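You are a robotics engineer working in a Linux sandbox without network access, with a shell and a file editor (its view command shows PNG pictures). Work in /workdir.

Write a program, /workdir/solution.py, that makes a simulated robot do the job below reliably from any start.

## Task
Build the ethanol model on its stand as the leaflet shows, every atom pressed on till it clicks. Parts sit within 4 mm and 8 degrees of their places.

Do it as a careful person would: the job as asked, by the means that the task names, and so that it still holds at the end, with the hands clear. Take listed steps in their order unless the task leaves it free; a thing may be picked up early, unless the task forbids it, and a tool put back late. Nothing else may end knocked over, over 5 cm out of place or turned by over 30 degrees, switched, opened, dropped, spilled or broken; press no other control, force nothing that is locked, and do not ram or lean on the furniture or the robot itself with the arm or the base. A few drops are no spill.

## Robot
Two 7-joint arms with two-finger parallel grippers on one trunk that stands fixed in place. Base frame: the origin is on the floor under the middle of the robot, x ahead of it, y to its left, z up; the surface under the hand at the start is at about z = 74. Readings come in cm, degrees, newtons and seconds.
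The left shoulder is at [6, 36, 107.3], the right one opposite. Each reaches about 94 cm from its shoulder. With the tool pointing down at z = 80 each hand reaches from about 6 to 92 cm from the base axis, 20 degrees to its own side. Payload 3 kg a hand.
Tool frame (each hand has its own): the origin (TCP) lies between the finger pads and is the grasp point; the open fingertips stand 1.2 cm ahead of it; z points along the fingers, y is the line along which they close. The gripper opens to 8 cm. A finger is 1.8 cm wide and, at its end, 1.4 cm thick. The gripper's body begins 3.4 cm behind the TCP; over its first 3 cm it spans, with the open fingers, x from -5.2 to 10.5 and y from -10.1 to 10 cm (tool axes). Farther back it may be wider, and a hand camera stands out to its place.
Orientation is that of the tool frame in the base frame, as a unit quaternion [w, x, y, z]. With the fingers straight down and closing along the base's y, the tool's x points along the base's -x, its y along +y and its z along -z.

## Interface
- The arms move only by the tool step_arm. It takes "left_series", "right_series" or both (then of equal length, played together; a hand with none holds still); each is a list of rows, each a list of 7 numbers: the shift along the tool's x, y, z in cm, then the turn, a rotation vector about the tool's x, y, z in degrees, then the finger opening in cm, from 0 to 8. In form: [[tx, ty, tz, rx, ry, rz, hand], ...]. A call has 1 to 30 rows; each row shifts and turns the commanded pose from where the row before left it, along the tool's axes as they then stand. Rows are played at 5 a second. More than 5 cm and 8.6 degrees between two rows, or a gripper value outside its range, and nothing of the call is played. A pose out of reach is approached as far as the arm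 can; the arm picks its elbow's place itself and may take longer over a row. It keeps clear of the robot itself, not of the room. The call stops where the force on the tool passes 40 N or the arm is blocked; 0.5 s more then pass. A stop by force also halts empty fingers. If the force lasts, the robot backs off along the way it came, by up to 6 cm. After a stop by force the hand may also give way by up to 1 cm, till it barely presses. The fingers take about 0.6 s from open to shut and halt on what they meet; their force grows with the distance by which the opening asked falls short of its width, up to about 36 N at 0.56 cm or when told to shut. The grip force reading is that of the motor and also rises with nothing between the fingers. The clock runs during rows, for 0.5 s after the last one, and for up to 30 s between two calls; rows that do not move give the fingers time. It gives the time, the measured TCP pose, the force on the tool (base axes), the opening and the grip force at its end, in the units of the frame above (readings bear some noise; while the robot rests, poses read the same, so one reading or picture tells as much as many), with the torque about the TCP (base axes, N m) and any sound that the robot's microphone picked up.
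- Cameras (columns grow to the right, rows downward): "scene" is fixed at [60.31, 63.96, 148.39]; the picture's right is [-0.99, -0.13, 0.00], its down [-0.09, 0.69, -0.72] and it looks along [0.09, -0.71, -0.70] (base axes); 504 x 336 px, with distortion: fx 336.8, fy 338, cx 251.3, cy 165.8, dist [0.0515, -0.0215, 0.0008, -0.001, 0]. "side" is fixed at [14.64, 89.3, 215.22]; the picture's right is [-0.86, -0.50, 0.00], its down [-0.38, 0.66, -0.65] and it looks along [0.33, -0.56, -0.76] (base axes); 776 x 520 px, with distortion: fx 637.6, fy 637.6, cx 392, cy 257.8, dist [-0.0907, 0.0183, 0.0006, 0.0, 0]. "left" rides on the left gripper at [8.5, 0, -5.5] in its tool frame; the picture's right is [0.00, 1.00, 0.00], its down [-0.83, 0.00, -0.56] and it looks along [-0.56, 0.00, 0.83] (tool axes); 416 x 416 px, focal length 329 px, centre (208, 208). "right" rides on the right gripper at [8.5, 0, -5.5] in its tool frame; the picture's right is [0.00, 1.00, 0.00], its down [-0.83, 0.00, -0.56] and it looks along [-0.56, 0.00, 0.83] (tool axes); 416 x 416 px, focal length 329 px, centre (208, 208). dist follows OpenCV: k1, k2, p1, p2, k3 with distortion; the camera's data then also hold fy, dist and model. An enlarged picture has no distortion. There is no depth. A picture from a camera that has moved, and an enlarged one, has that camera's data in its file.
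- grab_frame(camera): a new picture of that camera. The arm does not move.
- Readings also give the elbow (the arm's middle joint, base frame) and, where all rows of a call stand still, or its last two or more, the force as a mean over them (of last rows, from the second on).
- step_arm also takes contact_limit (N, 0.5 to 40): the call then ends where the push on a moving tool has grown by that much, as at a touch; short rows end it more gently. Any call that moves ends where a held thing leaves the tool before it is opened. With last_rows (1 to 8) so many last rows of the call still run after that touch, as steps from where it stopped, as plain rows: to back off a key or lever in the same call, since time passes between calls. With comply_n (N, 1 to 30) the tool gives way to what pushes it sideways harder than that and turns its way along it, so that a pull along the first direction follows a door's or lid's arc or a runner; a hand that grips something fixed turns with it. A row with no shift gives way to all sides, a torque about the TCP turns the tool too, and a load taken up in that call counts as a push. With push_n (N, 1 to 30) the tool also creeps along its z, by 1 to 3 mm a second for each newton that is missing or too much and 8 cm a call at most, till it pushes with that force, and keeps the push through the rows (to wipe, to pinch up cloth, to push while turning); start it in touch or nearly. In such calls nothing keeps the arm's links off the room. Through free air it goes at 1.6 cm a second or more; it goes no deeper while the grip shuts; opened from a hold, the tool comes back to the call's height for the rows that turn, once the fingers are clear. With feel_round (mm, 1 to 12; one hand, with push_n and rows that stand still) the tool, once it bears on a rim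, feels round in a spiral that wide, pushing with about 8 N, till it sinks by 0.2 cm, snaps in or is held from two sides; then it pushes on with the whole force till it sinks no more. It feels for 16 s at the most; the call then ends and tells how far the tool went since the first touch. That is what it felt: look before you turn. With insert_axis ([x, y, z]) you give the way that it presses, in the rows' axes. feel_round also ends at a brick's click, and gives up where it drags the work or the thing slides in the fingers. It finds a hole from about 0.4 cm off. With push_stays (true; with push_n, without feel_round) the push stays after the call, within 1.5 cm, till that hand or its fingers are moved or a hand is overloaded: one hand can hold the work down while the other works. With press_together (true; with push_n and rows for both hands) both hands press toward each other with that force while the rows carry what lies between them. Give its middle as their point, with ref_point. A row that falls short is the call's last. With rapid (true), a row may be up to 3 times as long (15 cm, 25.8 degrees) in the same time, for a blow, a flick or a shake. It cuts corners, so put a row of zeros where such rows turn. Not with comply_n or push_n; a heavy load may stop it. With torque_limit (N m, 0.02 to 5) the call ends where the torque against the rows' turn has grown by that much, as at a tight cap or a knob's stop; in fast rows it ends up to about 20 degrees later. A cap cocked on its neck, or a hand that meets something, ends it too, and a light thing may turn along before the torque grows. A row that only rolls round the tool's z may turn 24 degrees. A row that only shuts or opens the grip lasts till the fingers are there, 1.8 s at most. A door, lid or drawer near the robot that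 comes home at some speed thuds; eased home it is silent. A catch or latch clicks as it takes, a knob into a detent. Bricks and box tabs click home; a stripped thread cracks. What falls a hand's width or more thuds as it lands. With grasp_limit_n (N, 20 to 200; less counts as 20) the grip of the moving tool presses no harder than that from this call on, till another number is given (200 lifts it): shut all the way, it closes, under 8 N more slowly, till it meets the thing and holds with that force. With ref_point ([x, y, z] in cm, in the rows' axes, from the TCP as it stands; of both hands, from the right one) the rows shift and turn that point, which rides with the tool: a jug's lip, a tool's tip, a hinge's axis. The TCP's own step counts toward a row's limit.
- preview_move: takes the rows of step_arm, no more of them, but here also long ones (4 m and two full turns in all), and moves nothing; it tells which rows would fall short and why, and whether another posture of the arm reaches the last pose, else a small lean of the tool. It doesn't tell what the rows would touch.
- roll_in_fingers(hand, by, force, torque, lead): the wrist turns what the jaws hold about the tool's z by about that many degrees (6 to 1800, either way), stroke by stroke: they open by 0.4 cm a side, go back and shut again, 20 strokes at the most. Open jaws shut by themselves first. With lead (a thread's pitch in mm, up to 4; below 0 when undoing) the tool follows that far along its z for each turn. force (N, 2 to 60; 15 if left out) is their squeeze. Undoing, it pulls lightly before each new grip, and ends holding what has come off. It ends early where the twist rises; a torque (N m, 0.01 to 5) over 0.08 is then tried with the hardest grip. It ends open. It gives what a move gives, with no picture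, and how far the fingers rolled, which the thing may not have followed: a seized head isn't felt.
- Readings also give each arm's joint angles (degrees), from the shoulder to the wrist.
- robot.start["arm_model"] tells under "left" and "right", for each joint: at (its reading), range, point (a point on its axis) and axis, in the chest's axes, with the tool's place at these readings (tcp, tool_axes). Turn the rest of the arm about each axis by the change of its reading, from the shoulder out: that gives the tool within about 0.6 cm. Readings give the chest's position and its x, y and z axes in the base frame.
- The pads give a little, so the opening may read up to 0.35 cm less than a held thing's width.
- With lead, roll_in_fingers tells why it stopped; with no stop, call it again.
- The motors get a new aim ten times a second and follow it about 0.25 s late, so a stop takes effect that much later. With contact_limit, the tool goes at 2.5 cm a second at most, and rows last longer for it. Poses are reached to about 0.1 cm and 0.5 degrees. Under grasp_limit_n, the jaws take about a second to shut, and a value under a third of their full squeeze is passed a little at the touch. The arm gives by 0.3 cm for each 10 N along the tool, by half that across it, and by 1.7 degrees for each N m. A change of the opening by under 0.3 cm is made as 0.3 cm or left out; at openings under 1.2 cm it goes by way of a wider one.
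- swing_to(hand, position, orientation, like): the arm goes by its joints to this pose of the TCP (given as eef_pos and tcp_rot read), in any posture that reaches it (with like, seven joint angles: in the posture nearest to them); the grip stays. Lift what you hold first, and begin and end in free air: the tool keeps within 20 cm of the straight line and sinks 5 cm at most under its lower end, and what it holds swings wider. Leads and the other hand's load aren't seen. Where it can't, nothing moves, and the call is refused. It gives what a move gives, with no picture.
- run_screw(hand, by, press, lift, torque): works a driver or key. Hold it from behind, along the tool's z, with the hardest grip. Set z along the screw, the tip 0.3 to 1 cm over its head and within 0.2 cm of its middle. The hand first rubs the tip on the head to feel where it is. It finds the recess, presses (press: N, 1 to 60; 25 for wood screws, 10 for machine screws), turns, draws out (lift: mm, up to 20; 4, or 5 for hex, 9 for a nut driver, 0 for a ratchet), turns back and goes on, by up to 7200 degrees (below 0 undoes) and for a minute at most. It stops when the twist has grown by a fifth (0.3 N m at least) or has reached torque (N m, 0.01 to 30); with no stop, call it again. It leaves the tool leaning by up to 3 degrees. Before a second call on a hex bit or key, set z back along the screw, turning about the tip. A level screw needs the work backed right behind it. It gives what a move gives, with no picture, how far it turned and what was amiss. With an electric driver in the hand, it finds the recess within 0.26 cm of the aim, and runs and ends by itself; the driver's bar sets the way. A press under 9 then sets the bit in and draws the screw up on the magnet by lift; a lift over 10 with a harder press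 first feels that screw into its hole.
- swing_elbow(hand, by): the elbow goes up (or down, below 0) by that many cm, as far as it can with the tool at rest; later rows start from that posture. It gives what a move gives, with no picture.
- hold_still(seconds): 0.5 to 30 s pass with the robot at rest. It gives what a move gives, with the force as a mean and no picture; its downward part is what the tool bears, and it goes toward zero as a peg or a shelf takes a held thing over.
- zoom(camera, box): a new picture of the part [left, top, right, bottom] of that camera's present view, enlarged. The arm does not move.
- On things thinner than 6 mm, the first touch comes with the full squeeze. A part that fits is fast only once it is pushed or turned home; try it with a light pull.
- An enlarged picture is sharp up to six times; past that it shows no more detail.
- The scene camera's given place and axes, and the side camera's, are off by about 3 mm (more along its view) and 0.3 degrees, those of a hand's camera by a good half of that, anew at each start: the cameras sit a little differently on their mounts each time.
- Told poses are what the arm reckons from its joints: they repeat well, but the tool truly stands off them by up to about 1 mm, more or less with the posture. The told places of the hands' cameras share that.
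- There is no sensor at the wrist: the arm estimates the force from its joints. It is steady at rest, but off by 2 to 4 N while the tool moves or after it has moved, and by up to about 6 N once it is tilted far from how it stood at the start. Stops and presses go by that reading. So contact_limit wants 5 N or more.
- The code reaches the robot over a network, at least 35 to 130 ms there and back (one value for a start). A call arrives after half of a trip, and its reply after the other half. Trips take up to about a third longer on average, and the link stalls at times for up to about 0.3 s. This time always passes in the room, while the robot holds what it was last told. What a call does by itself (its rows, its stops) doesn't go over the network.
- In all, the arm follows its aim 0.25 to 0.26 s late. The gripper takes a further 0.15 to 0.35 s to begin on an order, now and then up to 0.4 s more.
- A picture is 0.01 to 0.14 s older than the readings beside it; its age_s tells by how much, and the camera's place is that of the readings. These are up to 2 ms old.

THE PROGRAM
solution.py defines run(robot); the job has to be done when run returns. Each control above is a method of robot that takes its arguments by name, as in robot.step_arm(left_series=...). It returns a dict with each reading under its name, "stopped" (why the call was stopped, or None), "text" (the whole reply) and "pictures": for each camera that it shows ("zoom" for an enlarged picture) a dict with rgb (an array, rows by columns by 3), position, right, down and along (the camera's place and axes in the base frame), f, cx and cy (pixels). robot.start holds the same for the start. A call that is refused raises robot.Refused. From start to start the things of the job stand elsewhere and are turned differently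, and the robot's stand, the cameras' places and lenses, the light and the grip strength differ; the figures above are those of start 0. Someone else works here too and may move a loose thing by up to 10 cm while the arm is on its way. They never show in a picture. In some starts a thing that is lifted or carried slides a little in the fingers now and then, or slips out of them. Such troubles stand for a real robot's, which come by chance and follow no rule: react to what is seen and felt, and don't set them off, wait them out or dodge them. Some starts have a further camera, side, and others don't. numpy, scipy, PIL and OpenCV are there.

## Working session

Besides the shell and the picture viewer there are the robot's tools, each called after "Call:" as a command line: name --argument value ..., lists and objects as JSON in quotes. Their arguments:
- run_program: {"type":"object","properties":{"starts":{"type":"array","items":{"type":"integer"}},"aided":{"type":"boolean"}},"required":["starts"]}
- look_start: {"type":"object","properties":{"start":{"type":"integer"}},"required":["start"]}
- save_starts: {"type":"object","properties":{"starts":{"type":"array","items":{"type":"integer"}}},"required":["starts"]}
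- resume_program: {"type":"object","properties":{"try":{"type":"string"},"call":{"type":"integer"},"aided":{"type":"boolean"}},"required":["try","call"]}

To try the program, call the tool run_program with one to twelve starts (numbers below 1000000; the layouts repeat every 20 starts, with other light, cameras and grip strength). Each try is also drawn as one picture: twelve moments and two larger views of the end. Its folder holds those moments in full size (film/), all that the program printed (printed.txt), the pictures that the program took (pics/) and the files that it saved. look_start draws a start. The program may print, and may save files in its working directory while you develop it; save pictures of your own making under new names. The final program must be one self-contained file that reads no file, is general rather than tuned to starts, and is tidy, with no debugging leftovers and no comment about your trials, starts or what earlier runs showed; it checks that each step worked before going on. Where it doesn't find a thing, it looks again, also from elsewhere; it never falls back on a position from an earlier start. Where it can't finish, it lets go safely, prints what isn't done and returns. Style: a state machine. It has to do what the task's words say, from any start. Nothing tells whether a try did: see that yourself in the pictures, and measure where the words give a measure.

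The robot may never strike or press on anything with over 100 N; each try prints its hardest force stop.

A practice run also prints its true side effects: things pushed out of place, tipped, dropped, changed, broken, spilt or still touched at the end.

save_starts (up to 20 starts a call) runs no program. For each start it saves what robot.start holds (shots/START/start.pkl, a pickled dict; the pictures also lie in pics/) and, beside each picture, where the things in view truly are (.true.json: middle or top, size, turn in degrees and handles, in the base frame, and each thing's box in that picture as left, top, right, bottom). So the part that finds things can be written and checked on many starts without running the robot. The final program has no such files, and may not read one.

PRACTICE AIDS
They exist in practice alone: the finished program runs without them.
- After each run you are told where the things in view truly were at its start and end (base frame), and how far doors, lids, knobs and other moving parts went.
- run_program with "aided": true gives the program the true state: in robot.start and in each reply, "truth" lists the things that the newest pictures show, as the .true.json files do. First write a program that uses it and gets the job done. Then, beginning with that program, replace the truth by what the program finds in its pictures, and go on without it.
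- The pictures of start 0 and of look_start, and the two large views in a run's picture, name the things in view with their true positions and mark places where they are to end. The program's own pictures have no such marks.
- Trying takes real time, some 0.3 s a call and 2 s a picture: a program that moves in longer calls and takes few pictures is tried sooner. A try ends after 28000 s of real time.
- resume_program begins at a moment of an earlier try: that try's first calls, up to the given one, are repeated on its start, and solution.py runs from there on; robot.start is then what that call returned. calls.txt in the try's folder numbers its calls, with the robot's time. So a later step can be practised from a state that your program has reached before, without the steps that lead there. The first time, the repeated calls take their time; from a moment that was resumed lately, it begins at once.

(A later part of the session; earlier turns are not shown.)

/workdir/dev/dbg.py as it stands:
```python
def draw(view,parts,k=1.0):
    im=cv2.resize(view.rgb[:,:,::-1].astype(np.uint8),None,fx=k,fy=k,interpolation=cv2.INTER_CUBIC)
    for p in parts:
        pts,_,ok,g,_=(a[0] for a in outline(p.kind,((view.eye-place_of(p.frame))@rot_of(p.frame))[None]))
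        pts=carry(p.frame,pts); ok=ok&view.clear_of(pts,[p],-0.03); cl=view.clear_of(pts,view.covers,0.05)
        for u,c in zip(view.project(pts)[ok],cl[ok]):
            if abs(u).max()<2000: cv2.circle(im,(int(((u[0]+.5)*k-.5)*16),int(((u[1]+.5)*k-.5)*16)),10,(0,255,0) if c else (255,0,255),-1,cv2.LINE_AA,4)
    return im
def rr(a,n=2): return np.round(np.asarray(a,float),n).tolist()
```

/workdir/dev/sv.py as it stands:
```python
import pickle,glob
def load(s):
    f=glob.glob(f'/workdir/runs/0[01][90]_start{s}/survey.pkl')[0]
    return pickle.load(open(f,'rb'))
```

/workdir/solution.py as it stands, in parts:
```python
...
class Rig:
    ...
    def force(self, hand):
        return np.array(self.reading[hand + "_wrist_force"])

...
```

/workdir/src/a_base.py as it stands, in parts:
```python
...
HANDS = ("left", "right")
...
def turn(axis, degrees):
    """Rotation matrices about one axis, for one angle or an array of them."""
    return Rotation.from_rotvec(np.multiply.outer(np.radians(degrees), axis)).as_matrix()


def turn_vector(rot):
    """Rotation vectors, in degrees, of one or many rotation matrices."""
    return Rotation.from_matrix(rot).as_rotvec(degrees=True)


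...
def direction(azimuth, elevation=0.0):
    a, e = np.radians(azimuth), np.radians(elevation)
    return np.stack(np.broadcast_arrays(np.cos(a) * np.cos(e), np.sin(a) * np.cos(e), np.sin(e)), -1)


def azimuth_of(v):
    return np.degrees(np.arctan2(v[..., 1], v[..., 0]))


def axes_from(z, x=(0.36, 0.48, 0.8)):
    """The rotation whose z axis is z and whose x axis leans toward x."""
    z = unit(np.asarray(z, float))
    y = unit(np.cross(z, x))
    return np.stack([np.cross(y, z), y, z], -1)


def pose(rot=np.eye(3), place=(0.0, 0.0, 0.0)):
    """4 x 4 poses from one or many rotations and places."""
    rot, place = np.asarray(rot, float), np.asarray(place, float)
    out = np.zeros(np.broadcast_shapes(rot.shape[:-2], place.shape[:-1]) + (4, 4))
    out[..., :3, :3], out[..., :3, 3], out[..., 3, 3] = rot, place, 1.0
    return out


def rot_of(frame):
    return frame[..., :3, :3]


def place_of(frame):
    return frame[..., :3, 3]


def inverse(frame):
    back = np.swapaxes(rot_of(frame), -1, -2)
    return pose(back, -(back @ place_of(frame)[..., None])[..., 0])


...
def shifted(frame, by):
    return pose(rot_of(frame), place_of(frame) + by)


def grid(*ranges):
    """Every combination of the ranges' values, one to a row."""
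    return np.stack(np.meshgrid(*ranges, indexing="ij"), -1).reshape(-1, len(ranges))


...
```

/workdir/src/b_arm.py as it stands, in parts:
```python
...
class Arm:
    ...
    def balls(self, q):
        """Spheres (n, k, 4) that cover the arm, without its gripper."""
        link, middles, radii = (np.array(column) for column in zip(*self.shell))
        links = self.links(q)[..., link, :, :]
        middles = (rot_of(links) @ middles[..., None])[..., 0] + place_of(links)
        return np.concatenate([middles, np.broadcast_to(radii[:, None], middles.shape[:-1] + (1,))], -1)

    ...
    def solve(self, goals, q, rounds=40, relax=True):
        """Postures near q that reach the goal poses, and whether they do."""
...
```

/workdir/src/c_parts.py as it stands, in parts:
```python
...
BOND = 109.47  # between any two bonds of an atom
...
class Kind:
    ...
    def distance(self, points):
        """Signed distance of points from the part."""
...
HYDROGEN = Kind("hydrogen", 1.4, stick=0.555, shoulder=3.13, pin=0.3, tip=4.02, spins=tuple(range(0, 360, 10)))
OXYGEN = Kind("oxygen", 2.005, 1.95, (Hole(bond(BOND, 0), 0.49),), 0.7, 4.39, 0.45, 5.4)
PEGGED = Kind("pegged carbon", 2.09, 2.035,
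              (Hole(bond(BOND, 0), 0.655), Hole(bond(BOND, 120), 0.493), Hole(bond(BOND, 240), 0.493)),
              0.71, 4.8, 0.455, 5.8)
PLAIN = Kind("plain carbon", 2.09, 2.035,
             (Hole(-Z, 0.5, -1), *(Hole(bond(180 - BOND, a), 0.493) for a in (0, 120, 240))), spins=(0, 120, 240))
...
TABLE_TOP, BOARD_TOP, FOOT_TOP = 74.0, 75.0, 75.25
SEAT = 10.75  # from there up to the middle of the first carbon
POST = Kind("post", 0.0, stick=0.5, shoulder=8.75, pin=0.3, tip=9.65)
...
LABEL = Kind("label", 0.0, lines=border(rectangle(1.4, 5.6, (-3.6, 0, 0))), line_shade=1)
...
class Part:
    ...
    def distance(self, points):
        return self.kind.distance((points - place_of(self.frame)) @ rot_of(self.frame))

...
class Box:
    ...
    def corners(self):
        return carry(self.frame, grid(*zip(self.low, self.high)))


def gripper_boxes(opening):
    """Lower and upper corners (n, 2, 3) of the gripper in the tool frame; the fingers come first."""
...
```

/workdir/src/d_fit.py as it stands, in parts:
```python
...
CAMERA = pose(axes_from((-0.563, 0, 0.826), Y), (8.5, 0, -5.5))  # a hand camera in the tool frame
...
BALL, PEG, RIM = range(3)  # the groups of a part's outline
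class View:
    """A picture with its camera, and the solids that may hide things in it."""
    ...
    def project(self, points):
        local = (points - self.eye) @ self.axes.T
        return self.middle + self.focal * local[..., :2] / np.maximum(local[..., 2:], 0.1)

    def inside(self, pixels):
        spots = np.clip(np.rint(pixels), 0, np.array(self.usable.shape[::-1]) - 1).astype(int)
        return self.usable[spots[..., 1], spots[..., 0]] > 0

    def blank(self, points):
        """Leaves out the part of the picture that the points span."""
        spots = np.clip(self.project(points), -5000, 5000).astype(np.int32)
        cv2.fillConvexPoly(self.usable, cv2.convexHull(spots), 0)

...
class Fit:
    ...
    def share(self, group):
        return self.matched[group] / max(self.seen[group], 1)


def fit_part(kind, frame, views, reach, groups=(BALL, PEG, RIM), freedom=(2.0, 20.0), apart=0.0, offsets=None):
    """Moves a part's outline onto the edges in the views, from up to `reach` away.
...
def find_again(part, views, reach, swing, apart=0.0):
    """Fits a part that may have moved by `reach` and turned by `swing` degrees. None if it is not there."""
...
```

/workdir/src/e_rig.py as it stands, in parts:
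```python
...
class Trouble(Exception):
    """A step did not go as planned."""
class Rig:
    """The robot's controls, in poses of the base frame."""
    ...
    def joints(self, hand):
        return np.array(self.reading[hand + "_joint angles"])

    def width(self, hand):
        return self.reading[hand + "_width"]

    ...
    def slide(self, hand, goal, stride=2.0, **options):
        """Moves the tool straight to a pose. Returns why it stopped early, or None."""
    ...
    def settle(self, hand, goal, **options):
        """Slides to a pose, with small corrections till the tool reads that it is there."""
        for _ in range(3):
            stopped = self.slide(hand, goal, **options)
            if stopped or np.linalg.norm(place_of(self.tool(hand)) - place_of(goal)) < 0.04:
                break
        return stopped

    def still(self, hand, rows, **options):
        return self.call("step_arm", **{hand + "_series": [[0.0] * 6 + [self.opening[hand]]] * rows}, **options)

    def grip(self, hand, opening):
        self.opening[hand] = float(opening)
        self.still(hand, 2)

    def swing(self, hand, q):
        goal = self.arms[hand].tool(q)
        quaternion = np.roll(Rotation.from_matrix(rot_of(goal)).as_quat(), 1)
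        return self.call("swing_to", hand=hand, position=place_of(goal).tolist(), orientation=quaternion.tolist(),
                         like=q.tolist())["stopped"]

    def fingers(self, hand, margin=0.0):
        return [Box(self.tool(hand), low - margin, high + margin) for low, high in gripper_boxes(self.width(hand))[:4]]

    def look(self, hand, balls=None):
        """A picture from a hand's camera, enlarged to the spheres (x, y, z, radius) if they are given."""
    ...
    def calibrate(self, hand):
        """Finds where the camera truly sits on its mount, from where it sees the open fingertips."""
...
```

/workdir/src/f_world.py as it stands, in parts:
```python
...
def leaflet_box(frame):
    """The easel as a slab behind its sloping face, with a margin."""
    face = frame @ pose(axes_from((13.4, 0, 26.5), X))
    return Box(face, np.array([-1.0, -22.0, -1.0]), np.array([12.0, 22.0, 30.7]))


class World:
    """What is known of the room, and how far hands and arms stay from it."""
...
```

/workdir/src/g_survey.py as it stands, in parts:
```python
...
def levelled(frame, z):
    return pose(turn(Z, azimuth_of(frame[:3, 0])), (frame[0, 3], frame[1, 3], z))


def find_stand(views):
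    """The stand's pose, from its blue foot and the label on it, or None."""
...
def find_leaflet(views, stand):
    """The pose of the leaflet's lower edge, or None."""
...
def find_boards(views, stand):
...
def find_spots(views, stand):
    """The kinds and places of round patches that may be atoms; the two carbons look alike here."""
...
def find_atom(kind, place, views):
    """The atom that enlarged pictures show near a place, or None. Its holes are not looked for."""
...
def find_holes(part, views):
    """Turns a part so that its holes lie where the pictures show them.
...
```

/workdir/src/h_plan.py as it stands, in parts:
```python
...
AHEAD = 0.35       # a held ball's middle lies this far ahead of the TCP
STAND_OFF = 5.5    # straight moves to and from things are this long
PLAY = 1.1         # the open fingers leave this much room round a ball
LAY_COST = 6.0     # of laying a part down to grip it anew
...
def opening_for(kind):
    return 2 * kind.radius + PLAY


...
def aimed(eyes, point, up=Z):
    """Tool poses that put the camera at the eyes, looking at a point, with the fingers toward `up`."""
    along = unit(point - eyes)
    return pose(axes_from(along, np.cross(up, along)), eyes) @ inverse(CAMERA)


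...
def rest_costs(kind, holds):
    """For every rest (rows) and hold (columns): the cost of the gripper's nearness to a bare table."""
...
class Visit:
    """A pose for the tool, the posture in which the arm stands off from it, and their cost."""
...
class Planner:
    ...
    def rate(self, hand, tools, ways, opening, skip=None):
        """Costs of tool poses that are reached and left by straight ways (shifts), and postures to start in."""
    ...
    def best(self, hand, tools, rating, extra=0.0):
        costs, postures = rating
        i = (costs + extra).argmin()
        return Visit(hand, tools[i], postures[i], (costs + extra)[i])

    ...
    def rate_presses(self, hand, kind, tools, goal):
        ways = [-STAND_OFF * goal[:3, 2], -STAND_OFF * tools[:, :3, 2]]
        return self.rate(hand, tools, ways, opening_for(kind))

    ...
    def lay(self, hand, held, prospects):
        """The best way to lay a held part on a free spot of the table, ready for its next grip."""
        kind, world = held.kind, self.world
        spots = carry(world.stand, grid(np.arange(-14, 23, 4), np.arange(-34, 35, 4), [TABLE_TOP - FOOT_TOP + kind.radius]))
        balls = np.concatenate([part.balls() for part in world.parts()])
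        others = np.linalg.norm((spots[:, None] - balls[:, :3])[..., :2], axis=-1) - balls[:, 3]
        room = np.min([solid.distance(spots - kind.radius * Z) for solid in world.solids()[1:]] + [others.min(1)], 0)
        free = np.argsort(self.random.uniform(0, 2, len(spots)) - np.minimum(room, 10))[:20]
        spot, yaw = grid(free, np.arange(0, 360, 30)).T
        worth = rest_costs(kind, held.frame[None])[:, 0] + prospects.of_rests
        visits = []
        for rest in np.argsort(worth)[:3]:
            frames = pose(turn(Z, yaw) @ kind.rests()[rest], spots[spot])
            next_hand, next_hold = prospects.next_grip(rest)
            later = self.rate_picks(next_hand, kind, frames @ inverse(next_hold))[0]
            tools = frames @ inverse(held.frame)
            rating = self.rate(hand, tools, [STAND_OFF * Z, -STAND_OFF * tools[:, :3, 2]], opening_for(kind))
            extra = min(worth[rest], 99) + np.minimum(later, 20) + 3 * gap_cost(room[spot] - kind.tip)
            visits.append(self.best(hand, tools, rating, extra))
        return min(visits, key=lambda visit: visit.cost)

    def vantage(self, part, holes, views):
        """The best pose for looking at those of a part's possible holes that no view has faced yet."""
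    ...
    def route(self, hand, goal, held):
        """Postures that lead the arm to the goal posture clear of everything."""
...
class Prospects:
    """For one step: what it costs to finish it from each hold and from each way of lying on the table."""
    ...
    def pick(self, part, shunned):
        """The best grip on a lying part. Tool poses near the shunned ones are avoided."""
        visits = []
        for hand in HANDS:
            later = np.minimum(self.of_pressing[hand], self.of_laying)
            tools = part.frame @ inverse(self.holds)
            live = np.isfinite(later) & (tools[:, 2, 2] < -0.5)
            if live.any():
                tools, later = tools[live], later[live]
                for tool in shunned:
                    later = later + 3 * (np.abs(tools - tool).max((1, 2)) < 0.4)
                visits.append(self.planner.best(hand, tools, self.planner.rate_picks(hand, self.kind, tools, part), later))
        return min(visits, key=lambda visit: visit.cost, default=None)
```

```bash
cd /workdir; cat > src/i_job.py <<'EOF'


# ---------------------------------------------------------------- the job

@dataclass
class Step:
    kind: Kind
    parent: int          # the step whose atom this one is pressed onto; None for the post
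    outward: np.ndarray  # from the parent to this atom, in the stand's frame
    facing: np.ndarray   # the side on which its first hole ends up


STEPS = (
    Step(PLAIN, None, Z, Y),
    *(Step(HYDROGEN, 0, direction(azimuth, 90 - BOND), Z) for azimuth in (-30, 90, -150)),
    Step(PEGGED, 0, Z, -Y),
    Step(OXYGEN, 4, direction(-90, BOND - 90), Z),
    *(Step(HYDROGEN, 4, direction(azimuth, BOND - 90), Z) for azimuth in (30, 150)),
    Step(HYDROGEN, 5, Z, X),
)
# Where the left camera stands and looks, from the stand; the right one mirrors it. The first is the hands' rest.
LOOKOUTS = (((-34, 30, 53), (-2, 16)), ((-14, 20, 50), (10, 24)), ((-16, 24, 46), (-12, 24)), ((-8, 18, 52), (10, 0)))
HOVER = 1.9   # a held part waits this far short of its seat while it is measured
TRIES = 7     # for one step


class Job:
    """The state machine: each state is a method that returns the next state."""

    def __init__(self, robot):
        self.rig = Rig(robot)
        self.world = World(self.rig)
        self.planner = Planner(self.rig, self.world)
        self.posts = dict.fromkeys(HANDS)  # the lookout at which each hand stands, if any
        self.lookout = 0
        self.hand = self.part = self.visit = self.prospects = None
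        self.held = None       # the part in the fingers, in the tool frame
        self.base = None       # what it goes onto, as the working hand sees it
        self.way_out = None    # a tool pose back in free air
        self.no_atoms, self.shunned = [], []
        self.tries = self.misses = 0

    def run(self):
        state = self.begin
        while state:
            try:
                state = state()
            except Trouble as trouble:
                print(f"Step {len(self.world.built) + 1}: {trouble}.")
                self.tries += 1
                state = self.recover if self.tries < TRIES else self.give_up

    @property
    def step(self):
        return STEPS[len(self.world.built)]

    # ---- states

    def begin(self):
        """Finds the stand, which also tells where the furniture is."""
        self.go_to_lookout(self.lookout)
        for hand in HANDS:
            self.rig.calibrate(hand)
        self.world.stand = find_stand(self.overview())
        if self.world.stand is None:
            self.lookout = (self.lookout + 1) % len(LOOKOUTS)
            raise Trouble("the stand is not in sight")
        self.lookout = 0
        self.go_to_lookout(0)
        views = [self.rig.look(hand, np.array([[*place_of(self.world.stand) + 3 * Z, 8.0]])) for hand in HANDS]
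        label = fit_part(LABEL, self.world.stand, views, 0.5, freedom=(0.5, 2.0), apart=APART)
        if label.share(RIM) > 0.6:
            self.world.stand = levelled(shifted(label.frame, np.mean(label.offsets, 0)), FOOT_TOP)
        return self.survey

    def survey(self):
        """Brings the leaflet, the boards and the loose atoms up to date."""
        self.go_to_lookout(self.lookout)
        world, views = self.world, self.overview()
        leaflet = find_leaflet(views, world.stand)
        world.leaflet = world.leaflet if leaflet is None else leaflet
        for view in views:
            if world.leaflet is not None:
                view.blank(leaflet_box(world.leaflet).corners())
            for *middle, radius in (ball for part in world.built for ball in part.balls(0.4)):
                view.blank(middle + radius * direction(*grid(np.arange(0, 360, 30), np.arange(-75, 76, 30)).T))
        if self.lookout == 0:
            world.boards = find_boards(views, world.stand)
        spots = find_spots(views, world.stand)
        world.loose = [part for part in world.loose if not any(view.inside(view.project(place_of(part.frame))) for view in views)
                       or any(kind.radius == part.kind.radius and part.distance(place) < 0.3 for kind, place in spots)]
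        for kind, place in spots:
            if (all(part.distance(place) > 0.8 for part in world.loose)
                    and all(np.linalg.norm(place - other) > 1.5 for other in self.no_atoms)):
                self.examine(kind, place, [hand for hand, view in zip(HANDS, views) if view.inside(view.project(place))])
        if not any(part.kind is self.step.kind for part in world.loose):
            self.lookout = (self.lookout + 1) % len(LOOKOUTS)
            raise Trouble(f"no loose {self.step.kind.name} is in sight")
        self.lookout = 0
        return self.choose

    def choose(self):
        """Picks the atom, the hand and the grip."""
        kind = self.step.kind
        parts = [part for part in self.world.loose if part.kind is kind]
        if kind.holes:
            parts = parts[:1]
            self.inspect(parts[0])
        self.go_to_lookout(0)
        self.base = Part(POST, self.world.stand) if self.step.parent is None else self.world.built[self.step.parent]
        self.prospects = Prospects(self.planner, kind, self.goal())
        options = [(self.prospects.pick(part, self.shunned), part) for part in parts]
        self.visit, self.part = min(options, key=lambda option: option[0].cost)
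        if not np.isfinite(self.visit.cost):
            raise Trouble(f"no grip on the {kind.name} was found")
        self.hand = self.visit.hand
        return self.fetch

    def fetch(self):
        """Closes in on the atom by sight, grips it and lifts it."""
        rig, hand, part = self.rig, self.hand, self.part
        hold = inverse(self.visit.tool) @ part.frame
        rig.grip(hand, opening_for(part.kind))
        self.travel(hand, self.visit.posture)
        self.way_out = rig.tool(hand)
        views = []
        for short, reach in ((1.3, 1.2), (0.0, 0.4)):
            views.append(self.look_at(hand, part, 0.7))
            fit = find_again(part, views, reach, 12)
            if fit is None or np.linalg.norm(place_of(fit.frame) - place_of(part.frame)) > 0.8:
                raise Trouble(f"the {part.kind.name} is no longer where it was")
            part.frame = fit.frame
            tool = pose(rot_of(self.visit.tool), place_of(part.frame) - (AHEAD + short) * self.visit.tool[:3, 2])
            self.move(tool, stride=0.5 if short else 0.25, contact_limit=8)
        self.shunned.append(self.visit.tool)
        rig.grip(hand, 0)
        hold = inverse(rig.tool(hand)) @ part.frame
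        hold[1, 3] = 0
        self.held = Part(part.kind, hold)
        self.world.loose.remove(part)
        self.way_out = shifted(rig.tool(hand), STAND_OFF * Z)
        self.check_hold()
        self.back_out()
        self.measure_held()
        return self.bring

    def bring(self):
        """Carries the atom to the model, unless it must first be gripped another way."""
        self.visit = self.planner.press(self.hand, self.held, self.goal())
        instead = LAY_COST + (rest_costs(self.held.kind, self.held.frame[None])[:, 0] + self.prospects.of_rests).min()
        if not np.isfinite(self.visit.cost) or self.visit.cost > instead + 2:
            return self.lay_down
        self.travel(self.hand, self.visit.posture)
        self.way_out, self.misses = self.rig.tool(self.hand), 0
        self.measure_held()
        return self.align

    def lay_down(self):
        """Lays the held atom on the table, turned for a better grip."""
        self.visit = self.planner.lay(self.hand, self.held, self.prospects)
        if not np.isfinite(self.visit.cost):
            raise Trouble("no free spot on the table is within reach")
        self.travel(self.hand, self.visit.posture)
        self.way_out = self.rig.tool(self.hand)
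        self.measure_held()
        tool = self.visit.tool
        lowest = min(z - radius for *_, z, radius in Part(self.held.kind, tool @ self.held.frame).balls())
        tool = shifted(tool, (TABLE_TOP - lowest) * Z)
        self.move(shifted(tool, 0.7 * Z), contact_limit=8)
        self.rig.slide(self.hand, shifted(tool, -0.05 * Z), stride=0.08, contact_limit=5)
        self.let_go()
        return self.survey

    def align(self):
        """Lines the peg up with its hole, both measured by the same camera."""
        for _ in range(4):
            seat = self.seat()
            if not np.isfinite(self.planner.rate_presses(self.hand, self.held.kind, seat[None], self.goal())[0][0]):
                raise Trouble("the atom cannot be pressed on as it now sits in the fingers")
            self.move(shifted(seat, -HOVER * self.goal()[:3, 2]), contact_limit=8)
            self.measure_held()
            self.measure_base()
            change = inverse(seat) @ self.seat()
            if np.linalg.norm(place_of(change)) < 0.35 and np.linalg.norm(turn_vector(rot_of(change))) < 4:
                self.move(shifted(self.seat(), -(HOVER - 0.5) * self.goal()[:3, 2]), contact_limit=8)
                return self.press
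        raise Trouble("the peg and its hole do not line up")

    def press(self):
        """Feeds the peg into the hole, then pushes till it clicks."""
        rig, hand, seat, inward = self.rig, self.hand, self.seat(), self.goal()[:3, 2]
        axis = (inward @ rot_of(seat)).tolist()
        rig.slide(hand, shifted(seat, -0.15 * inward), stride=0.12, contact_limit=6)
        for push in (14, 20, 25, 30):
            self.check_hold()
            if "snap" in rig.reading["text"]:
                return self.release
            short = (place_of(seat) - place_of(rig.tool(hand))) @ inward
            if short < -0.8 or (short > 0.6 and not self.misses):
                break
            feel = {"feel_round": 4} if short > 0.6 else {"comply_n": 2}
            rig.still(hand, 6, push_n=push, insert_axis=axis, **feel)
        if "snap" in rig.reading["text"]:
            return self.release
        self.misses += 1
        if self.misses > 2:
            raise Trouble("the atom does not click on")
        self.move(shifted(rig.tool(hand), -HOVER * inward))
        self.measure_held()
        return self.align

    def release(self):
        """Lets go, and checks that the atom stays in its place."""
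        part = Part(self.held.kind, self.rig.tool(self.hand) @ self.held.frame)
        part.frame = pose(rot_of(part.frame), place_of(self.goal()))
        self.let_go()
        fit = find_again(part, [self.look_at(self.hand, part, 0.5)], 0.5, 4)
        if fit is None:
            raise Trouble(f"the {part.kind.name} did not stay on")
        self.world.built.append(Part(part.kind, self.goal()))
        self.tries, self.shunned = 0, []
        return self.survey if len(self.world.built) < len(STEPS) else self.finish

    def finish(self):
        self.go_to_lookout(0)
        print("The ethanol model is built.")

    def recover(self):
        """Gets back into free air, with empty fingers, and forgets what may have moved."""
        if self.held and not self.holding():
            self.held = None
        if self.held:
            self.back_out()
            return self.lay_down
        if self.way_out is not None:
            self.rig.grip(self.hand, opening_for(self.part.kind))
            self.back_out()
        if len(self.world.built) == len(STEPS):
            return self.finish
        if self.lookout == 0:
            self.world.loose = []
        self.no_atoms = []
        return self.begin if self.world.stand is None else self.survey

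    def give_up(self):
        """Puts down what is held, takes the hands away and tells what is left to do."""
        for action in (self.back_out, self.lay_down, lambda: self.go_to_lookout(0)):
            try:
                if self.held or action != self.lay_down:
                    action()
            except Trouble as trouble:
                print(f"While stopping: {trouble}.")
        missing = [step.kind.name for step in STEPS[len(self.world.built):]]
        print("Not done: " + (", ".join(missing) + " not pressed on." if missing else "the hands are not put away."))

    # ---- where the atom is to go

    def goal(self):
        """The pose of this step's atom once it sits on its base."""
        step, base = self.step, self.base
        outward, facing = rot_of(self.world.stand) @ step.outward, rot_of(self.world.stand) @ step.facing
        if base.kind is POST:
            return pose(axes_from(-outward, facing), place_of(base.frame) + SEAT * outward)
        outward = max((rot_of(base.frame) @ hole.axis for hole in base.kind.holes), key=outward.dot)
        return pose(axes_from(-outward, facing), place_of(base.frame) + (base.kind.mouth + step.kind.shoulder) * outward)

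    def seat(self):
        """The tool pose, nearest to the present one, in which the held atom sits at its goal."""
        tools = self.goal() @ pose(turn(Z, np.array(self.held.kind.spins, float))) @ inverse(self.held.frame)
        return tools[np.sum(rot_of(tools) * rot_of(self.rig.tool(self.hand)), (1, 2)).argmax()]

    # ---- looking

    def overview(self):
        views = [self.rig.look(hand) for hand in HANDS]
        for view in views:
            for finger in view.covers:
                view.blank(finger.corners())
        return views

    def look_at(self, hand, part, margin):
        view = self.rig.look(hand, part.balls(margin))
        view.covers += [other for other in self.world.parts() if other is not part]
        return view

    def examine(self, kind, place, hands):
        """Looks closely at a patch of an atom's colour, and notes what it is."""
        views = [self.rig.look(hand, np.array([[*place, kind.tip + 0.8]])) for hand in hands]
        part = find_atom(kind, place, views)
        if part is None or any(other.distance(place_of(part.frame)) < 0 for other in self.world.loose):
            self.no_atoms.append(place)
        else:
            self.world.loose.append(part)

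    def inspect(self, part):
        """Finds how the atom's holes lie, from new sides if need be."""
        views = [self.look_at(hand, part, 0.5) for hand in HANDS]
        for _ in range(5):
            part.frame, doubtful = find_holes(part, views)
            if not len(doubtful):
                return
            visit = self.planner.vantage(part, doubtful, views)
            if not np.isfinite(visit.cost):
                break
            self.travel(visit.hand, visit.posture)
            views.append(self.look_at(visit.hand, part, 0.5))
        raise Trouble(f"the {part.kind.name}'s holes were not made out")

    def measure_held(self):
        """Finds how the atom now sits in the fingers."""
        self.check_hold()
        tool = self.rig.tool(self.hand)
        part = Part(self.held.kind, tool @ self.held.frame)
        fit = find_again(part, [self.look_at(self.hand, part, 0.4)], 0.8, 28)
        if fit is None:
            raise Trouble(f"the {part.kind.name} was not made out in the fingers")
        self.held = Part(part.kind, inverse(tool) @ fit.frame)

    def measure_base(self):
        """Finds the post, or the atom with the hole, beside the held one."""
        kind, frame = self.base.kind, self.base.frame
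        middle = place_of(frame) + (POST.shoulder - 0.5) * Z * (kind is POST)
        view = self.rig.look(self.hand, np.array([[*middle, 2.6]]))
        view.covers += [Part(self.held.kind, self.rig.tool(self.hand) @ self.held.frame)]
        view.covers += [part for i, part in enumerate(self.world.built) if i != self.step.parent]
        fit = fit_part(kind, frame, [view], 0.5, freedom=(0.15, 0.01 if kind is POST else 1.5))
        if fit.share(PEG if kind is POST else BALL) < 0.5:
            raise Trouble(f"the {kind.name} was not made out")
        self.base = Part(kind, fit.frame)

    # ---- moving

    def holding(self):
        return abs(self.rig.width(self.hand) - 2 * self.held.kind.radius + 0.1) < 0.45

    def check_hold(self):
        if self.held and not self.holding():
            raise Trouble(f"the {self.held.kind.name} is not in the fingers")

    def check_move(self, stopped):
        self.check_hold()
        if stopped:
            raise Trouble(f"a move was stopped ({stopped})")

    def move(self, tool, **options):
        self.check_move(self.rig.settle(self.hand, tool, **options))

    def back_out(self):
        if self.way_out is not None:
            tool, self.way_out = self.way_out, None
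            self.check_move(self.rig.slide(self.hand, tool, stride=1.0))

    def let_go(self):
        tool = self.rig.tool(self.hand)
        self.rig.grip(self.hand, opening_for(self.held.kind))
        self.held, self.way_out = None, shifted(tool, -STAND_OFF * tool[:3, 2])
        self.back_out()

    def travel(self, hand, goal):
        """Swings an arm to a posture, in legs short enough that the robot keeps to the planned way."""
        self.posts[hand] = None
        for q in self.planner.route(hand, goal, self.held if hand == self.hand else None):
            start = self.rig.joints(hand)
            legs = 1 + int(np.max(np.abs(q - start) / (70, 50, 70, 60, 110, 80, 200)))
            for leg in np.linspace(start, q, legs + 1)[1:]:
                self.check_move(self.rig.swing(hand, leg))

    def go_to_lookout(self, number):
        stand = np.array([55.0, -12.0, FOOT_TOP]) if self.world.stand is None else place_of(self.world.stand)
        eye, sight = LOOKOUTS[number]
        for hand in sorted(HANDS, key=lambda hand: self.posts[hand] is not None):
            side = np.array([1, 1 if hand == "left" else -1, 1])
            place = stand * (1, number > 0, 1) + side * eye
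            place[0] = max(place[0], 24)
            if self.posts[hand] is None or np.linalg.norm(self.posts[hand] - place) > 1:
                rolls = np.array([0.0, -30, 30, -60, 60])
                tools = aimed(place, stand + side * (*sight, 0)) @ CAMERA @ pose(turn(Z, rolls)) @ inverse(CAMERA)
                visit = self.planner.best(hand, tools, self.planner.rate(hand, tools, [], 8.0), np.abs(rolls) / 5)
                if not np.isfinite(visit.cost):
                    raise Trouble(f"the {hand} hand cannot get to its lookout")
                self.travel(hand, visit.posture)
                if self.rig.opening[hand] < 8 and not self.held:
                    self.rig.grip(hand, 8)
                self.posts[hand] = place


def run(robot):
    Job(robot).run()
EOF
python3 - <<'EOF'
p='/workdir/src/h_plan.py'; s=open(p).read()
s=s.replace('''        return min(visits, key=lambda visit: visit.cost, default=None)''','''        return min(visits, key=lambda visit: visit.cost, default=Visit(None, None, None, np.inf))''')
open(p,'w').write(s)
EOF
cat > dev/fake.py <<'EOF'
# offline planning test with true places; no pictures
import sys,pickle,time,glob; sys.path.insert(0,'dev')
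for f in sorted(glob.glob('src/*.py'))+['dev/dbg.py']: exec(compile(open(f).read(),f,'exec'))
from sv import load
class Fake:
    class Refused(Exception): pass
    def __init__(s,n):
        s.start=pickle.load(open(f'shots/{n}/start.pkl','rb')); s.r=dict(s.start); s.swings=0
    def swing_to(s,hand,position,orientation,like):
        s.swings+=1
        s.r=dict(s.r); s.r[hand+'_eef_pos']=position; s.r[hand+'_tcp_rot']=orientation; s.r[hand+'_joint angles']=like; s.r['stopped']=None; return s.r
    def step_arm(s,**k):
        for h in HANDS:
            if h+'_series' in k: s.r[h+'_width']=k[h+'_series'][-1][6]
        return s.r
def ov(p):
    v=View(p[0])
    for lo,hi in gripper_boxes(8)[:4]: v.blank(Box(p[1],lo-.2,hi+.2).corners())
    return v
def setup(n,roll=None):
    pics,S,truth=load(n); views=[ov(p) for p in pics[2:]]
    R=Fake(n); J=Job(R); W=J.world; J.go_to_lookout(0)
    W.stand=find_stand(views); W.leaflet=find_leaflet(views,W.stand); W.boards=find_boards(views,W.stand)
    rng=np.random.default_rng(n)
    for t in truth:
        d=direction(t['yaw']+90); c=np.array(t['centre'])
        if t['name']=='hydrogen atom': W.loose.append(Part(HYDROGEN,pose(axes_from(d,Z),c-1.3*d)))
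        if t['name']=='oxygen atom': W.loose.append(Part(OXYGEN,pose(axes_from(d,np.cross(Z,d)),c-1.7*d)))
        if t['name']=='plain carbon atom': W.loose.append(Part(PLAIN,pose(axes_from(-Z,direction(t['yaw']+180)),c)))
        if t['name']=='pegged carbon atom':
            v=[k for k in find_spots(views,W.stand) if k[0] is PEGGED]; p=min((k[1] for k in v),key=lambda p:np.linalg.norm(p-c))
            p=p+(p-views[1].eye)/(views[1].eye[2]-p[2])*(77-c[2]-.5)
            d=direction(azimuth_of(c-p),t['tilt']-90)
            W.loose.append(Part(PEGGED,pose(axes_from(d,Z)@turn(Z,rng.uniform(0,360) if roll is None else roll),c-1.85*d)))
    J.go_to_lookout(0)
    return J
def desc(h):
    p=h[:3,2]; return f'p{np.degrees(np.arctan2(p[0],p[2])):.0f}s{np.degrees(np.arcsin(p[1])):.0f}'
def play(n):
    J=setup(n); W=J.world; out=[]; t0=time.time(); J.inspect=lambda p:None
    try:
      while len(W.built)<9:
        J.choose(); h=J.hand; k=J.part.kind; c=J.visit.cost; J.rig.grip(h,opening_for(k)); J.travel(h,J.visit.posture)
        J.held=Part(k,inverse(J.visit.tool)@J.part.frame); W.loose.remove(J.part); J.rig.grip(h,2*k.radius)
        A=J.rig.arms[h]; J.rig.swing(h,A.solve(shifted(J.visit.tool,5.5*Z)[None],J.visit.posture[None],10,False)[0][0])
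        J.measure_held=lambda:None
        nxt=J.bring()
        out.append(f'{k.name[:2]}:{h[0].upper()}{c:.1f}{desc(J.held.frame)}')
        if nxt==J.lay_down:
            J.visit=v=J.planner.lay(h,J.held,J.prospects); out[-1]+=f'>lay{v.cost:.1f}'
            if not np.isfinite(v.cost): raise Trouble('nolay')
            J.travel(h,v.posture); W.loose.append(Part(k,v.tool@J.held.frame))
        else: W.built.append(Part(k,J.goal()))
        J.held=None; J.rig.grip(h,opening_for(k)); T=J.visit.tool
        J.rig.swing(h,A.solve(shifted(T,-5.5*T[:3,2])[None],J.visit.posture[None],10,False)[0][0]); J.go_to_lookout(0)
        if len(out)>16: raise Trouble('loop')
    except Trouble as e: out.append(f'TROUBLE {e}')
    print(n,' '.join(out),J.rig.robot.swings,f'{time.time()-t0:.0f}s',flush=True)
if __name__=='__main__':
    for n in map(int,sys.argv[1:]): play(n)
EOF
timeout 550 python3 dev/fake.py 4 0
```

```text
4 pl:R2.1p10s-10 hy:R1.8p90s-0 hy:R1.9p90s-0 hy:R2.5p90s-0 pe:R9.4p70s-40>lay5.5 pe:R1.9p40s0 ox:R11.0p-100s40>lay8.0 ox:R4.1p30s20 hy:R2.2p80s-0 hy:R2.6p70s-0 hy:R3.5p80s10 91 105s
0 pl:R1.3p20s0 hy:R4.8p80s30 hy:R6.0p60s20 hy:R7.9p40s30 pe:R2.4p30s0 ox:R15.1p70s-40>lay13.3 ox:R6.7p20s10 TROUBLE no grip on the hydrogen was found 67 63s
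```

```bash
cd /workdir
python3 - <<'EOF'
p='/workdir/src/h_plan.py'; s=open(p).read()
s=s.replace('''STAND_OFF = 5.5    # straight moves to and from things are this long
''','''STAND_OFF = 5.5    # straight moves to and from lying parts are this long,
RUN_IN = 3.2       # the one to a hole this long,
WAY_OUT = 3.8      # and the one away from a part that was let go this long
''')
s=s.replace('ways = [-STAND_OFF * goal[:3, 2], -STAND_OFF * tools[:, :3, 2]]','ways = [-RUN_IN * goal[:3, 2], -WAY_OUT * tools[:, :3, 2]]')
s=s.replace('[STAND_OFF * Z, -STAND_OFF * tools[:, :3, 2]], opening_for(kind))\n            extra','[STAND_OFF * Z, -WAY_OUT * tools[:, :3, 2]], opening_for(kind))\n            extra')
open(p,'w').write(s)
p='/workdir/src/i_job.py'; s=open(p).read()
s=s.replace('None, shifted(tool, -STAND_OFF * tool[:3, 2])','None, shifted(tool, -WAY_OUT * tool[:3, 2])')
s=s.replace('''        options = [(self.prospects.pick(part, self.shunned), part) for part in parts]
        self.visit, self.part = min(options, key=lambda option: option[0].cost)
''','''        options = []
        for part in sorted(parts, key=lambda part: part.frame[0, 3]):
            options.append((self.prospects.pick(part, self.shunned), part))
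            if options[-1][0].cost < self.prospects.of_holds.min() + 2:
                break
        self.visit, self.part = min(options, key=lambda option: option[0].cost)
''')
open(p,'w').write(s)
EOF
sed -i 's/-5.5\*T\[:3,2\]/-3.8*T[:3,2]/' dev/fake.py
cat > dev/hook.py <<'EOF'

# ======== development logging
import pickle,time,traceback
LOG=open('log.txt','w'); CNT=[0]; JOB=[None]
def L(*a): print(*a,file=LOG,flush=True)
def extra(r): return [l for l in r['text'].split('\n') if not l.startswith(('left','right','chest','clock'))]
def dH(h):
    p=h[:3,2]; return f'pos{rr(h[:3,3])} pitch{np.degrees(np.arctan2(p[0],p[2])):.1f} slant{np.degrees(np.arcsin(p[1])):.1f} roll{azimuth_of((axes_from(p,X).T@h[:3,0])):.1f}'
_call=Rig.call
def call(s,control,**a):
    r=_call(s,control,**a); h=a.get('hand') or ('left' if 'left_series' in a else 'right')
    o={k:v for k,v in a.items() if k in('push_n','feel_round','contact_limit')}
    d='' if control!='swing_to' else f' dq{np.abs(s.joints(h)-a["like"]).max():.0f}'
    L(f'      {control[:5]} {h[0]} t{r["clock"]:.0f}',rr(r[h+'_eef_pos']),'F',rr(s.force(h),0),'w',r[h+'_width'],o or '',d,r['stopped'] or '',[e for e in extra(r) if e.strip()] or '')
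    return r
Rig.call=call
def snap(tag,kind,views,fit,args):
    CNT[0]+=1
    offs=fit.offsets if fit is not None else [np.zeros(3)]*len(views)
    fr=fit.frame if fit is not None else args[0]
    cv2.imwrite(f'f{CNT[0]:03d}_{tag}.jpg',np.hstack([cv2.resize(draw(v,[Part(kind,shifted(fr,o))]),(416,416)) for v,o in zip(views,offs)]))
    st=[{**v.__dict__,'rgb':v.rgb.astype(np.uint8),'covers':[(c.kind.name,c.frame) if isinstance(c,Part) else (c.frame,c.low,c.high) for c in v.covers]} for v in views]
    pickle.dump((kind.name,st,args),open(f'f{CNT[0]:03d}_{tag}.pkl','wb'))
    return CNT[0]
def sh(f): return '' if f is None else f'{f.matched.astype(int).tolist()}/{f.seen.astype(int).tolist()}'
_again=find_again
def find_again(part,views,*a,**k):
    f=_again(part,views,*a,**k); n=snap('again',part.kind,views,f,(part.frame,a,k))
    L(f'    again#{n}',part.kind.name[:3],None if f is None else (rr(place_of(f.frame)),'d',rr(place_of(f.frame)-place_of(part.frame)),'turn',rr(turn_vector(rot_of(part.frame).T@rot_of(f.frame)),1)),sh(f)); return f
_atom=find_atom
def find_atom(kind,place,views):
    p=_atom(kind,place,views); f=p and fit_part(p.kind,p.frame,views,.5,(BALL,PEG),(1,5),APART); n=snap('atom',p.kind if p else kind,views,f,(pose(place=place),))
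    L(f'    atom#{n}',kind.name[:3],rr(place,1),p and (p.kind.name[:3],rr(place_of(p.frame),1),rr(azimuth_of(p.frame[:3,2]),0),rr(np.degrees(np.arcsin(p.frame[2,2])),0)),sh(f)); return p
_holes=find_holes
def find_holes(part,views):
    fr,d=_holes(part,views); f=fit_part(part.kind,fr,views,.5,freedom=(1,.01),apart=APART); n=snap('holes',part.kind,views,f,(part.frame,))
    L(f'    holes#{n}',part.kind.name[:3],'x',rr(fr[:3,0]),'z',rr(fr[:3,2]),'doubt',len(d),sh(f)); return fr,d
_fit=fit_part; LAST=[None]
def fit_part(kind,frame,views,*a,**k):
    f=_fit(kind,frame,views,*a,**k); LAST[0]=(kind,frame,views,f); return f
_mb=Job.measure_base
def measure_base(s):
    try: _mb(s)
    finally:
        kind,fr,views,f=LAST[0]; n=snap('base',kind,views,f,(fr,))
        L(f'    base#{n}',rr(place_of(f.frame)),'d',rr(place_of(f.frame)-place_of(fr)),'turn',rr(turn_vector(rot_of(f.frame)@rot_of(fr).T),1),sh(f))
Job.measure_base=measure_base
_mh=Job.measure_held
def measure_held(s): _mh(s); L('    held',dH(s.held.frame))
Job.measure_held=measure_held
def wrap(name):
    f=getattr(Job,name)
    def g(s):
        L(f'{name} step{len(s.world.built)+1} t{s.rig.reading["clock"]:.0f} real{time.time()-T0:.0f}')
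        try: r=f(s)
        except Trouble as e: L('  TROUBLE',e); raise
        if name=='choose': L('    plan',s.hand,rr(s.visit.cost,1),dH(inverse(s.visit.tool)@s.part.frame),rr(s.visit.posture,0))
        if name in('bring','lay_down'): L('    visit',rr(s.visit.cost,1),rr(s.visit.posture,0))
        if name=='begin': L('    cam',{h:rr(v) for h,v in s.rig.camera_error.items()},rr(place_of(s.world.stand)),rr(azimuth_of(s.world.stand[:3,0])))
        if name=='align': L('    seat',rr(place_of(s.seat())),'in',rr(s.goal()[:3,2]))
        if name=='release' and STOP and len(s.world.built)>=STOP: return None
        return r
    setattr(Job,name,g)
for n_ in 'begin survey choose fetch bring lay_down align press release finish recover give_up'.split(): wrap(n_)
T0=time.time()
def run(robot):
    try: Job(robot).run()
    except Exception: L(traceback.format_exc()); print(traceback.format_exc()[-600:])
    print('real',round(time.time()-T0))
EOF
cat > mk.sh <<'EOF'
#!/bin/bash
# mk.sh final | mk.sh [STOP after n atoms]
cd /workdir
if [ "$1" = final ]; then cat src/[a-z]_*.py > solution.py; else (cat src/[a-z]_*.py dev/dbg.py dev/hook.py; echo "STOP=${1:-0}") > solution.py; fi
python3 -m py_compile solution.py && wc -l solution.py
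EOF
chmod +x mk.sh; ./mk.sh 2
```

```text
1580 solution.py
```

Call:
run_program --starts '[4]'

```text
start 4: the program ran to its end; ended at 482 s after 299 calls; force stops 0; side effects: none; picture: runs/011_start4/film.png
truly, at the start (base frame, cm): plain carbon atom middle [53.2, -27.8, 78.0], turned -87.0 degrees; pegged carbon atom middle [47.7, -45.6, 75.6], turned -88.0 degrees; oxygen atom middle [62.1, -31.5, 77.0], turned -87.0 degrees; hydrogen atom middle [47.4, 21.0, 76.4], turned -82.0 degrees; hydrogen atom middle [48.3, 14.8, 76.4], turned -82.0 degrees; hydrogen atom middle [49.1, 8.7, 76.4], turned -82.0 degrees; hydrogen atom middle [56.5, 22.3, 76.4], turned -82.0 degrees; hydrogen atom middle [57.4, 16.1, 76.4], turned -82.0 degrees; hydrogen atom middle [58.2, 10.0, 76.4], turned -82.0 degrees; lab balance side door middle [83.5, 44.8, 109.2], slid to 0.0 (shut 0.0, open 10.8); 20 g calibration weight middle [58.0, 50.0, 91.6], turned -90.0 degrees; large atom board middle [58.9, -31.7, 75.5], turned -87.0 degrees; weight tray middle [58.0, 52.0, 90.7], turned -90.0 degrees; 50 g calibration weight middle [58.0, 53.2, 92.0], turned -90.0 degrees; lab balance middle [81.0, 55.0, 105.5], turned -90.0 degrees; hydrogen atom board middle [52.9, 15.5, 75.2], turned -82.0 degrees
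truly, at the end (base frame, cm): plain carbon atom middle [54.0, -7.9, 86.0], turned 151.0 degrees; pegged carbon atom middle [47.7, -45.6, 75.6], turned -88.0 degrees; oxygen atom middle [62.1, -31.6, 77.0], turned -86.0 degrees; hydrogen atom middle [47.4, 21.0, 76.4], turned -82.0 degrees; hydrogen atom middle [48.3, 14.8, 76.4], turned -82.0 degrees; hydrogen atom middle [49.1, 8.7, 76.4], turned -82.0 degrees; hydrogen atom middle [56.5, 22.3, 76.4], turned -82.0 degrees; hydrogen atom middle [57.4, 16.1, 76.4], turned -82.0 degrees; hydrogen atom middle [58.2, 10.0, 76.4], turned -82.0 degrees; safety spectacles middle [40.3, 55.9, 92.4], turned -100.0 degrees
truly, parts that move: lab balance side door slides from 0 (shut) to 108 (open) mm: 0 at the start, 0 to 0 on the way, 0 at the end
Step 1: the atom cannot be pressed on as it now sits in the fingers.
Step 1: the plain carbon was not made out in the fingers.
Step 1: the plain carbon was not made out in the fingers.
Step 1: the plain carbon was not made out in the fingers.
Step 1: the plain carbon was not made out in the fingers.
Step 1: the plain carbon was not made out in the fingers.
Step 1: the plain carbon did not stay on.
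Not done: plain carbon, hydrogen, hydrogen, hydrogen, pegged carbon, oxygen, hydrogen, hydrogen, hydrogen not pressed on.
real 785
```

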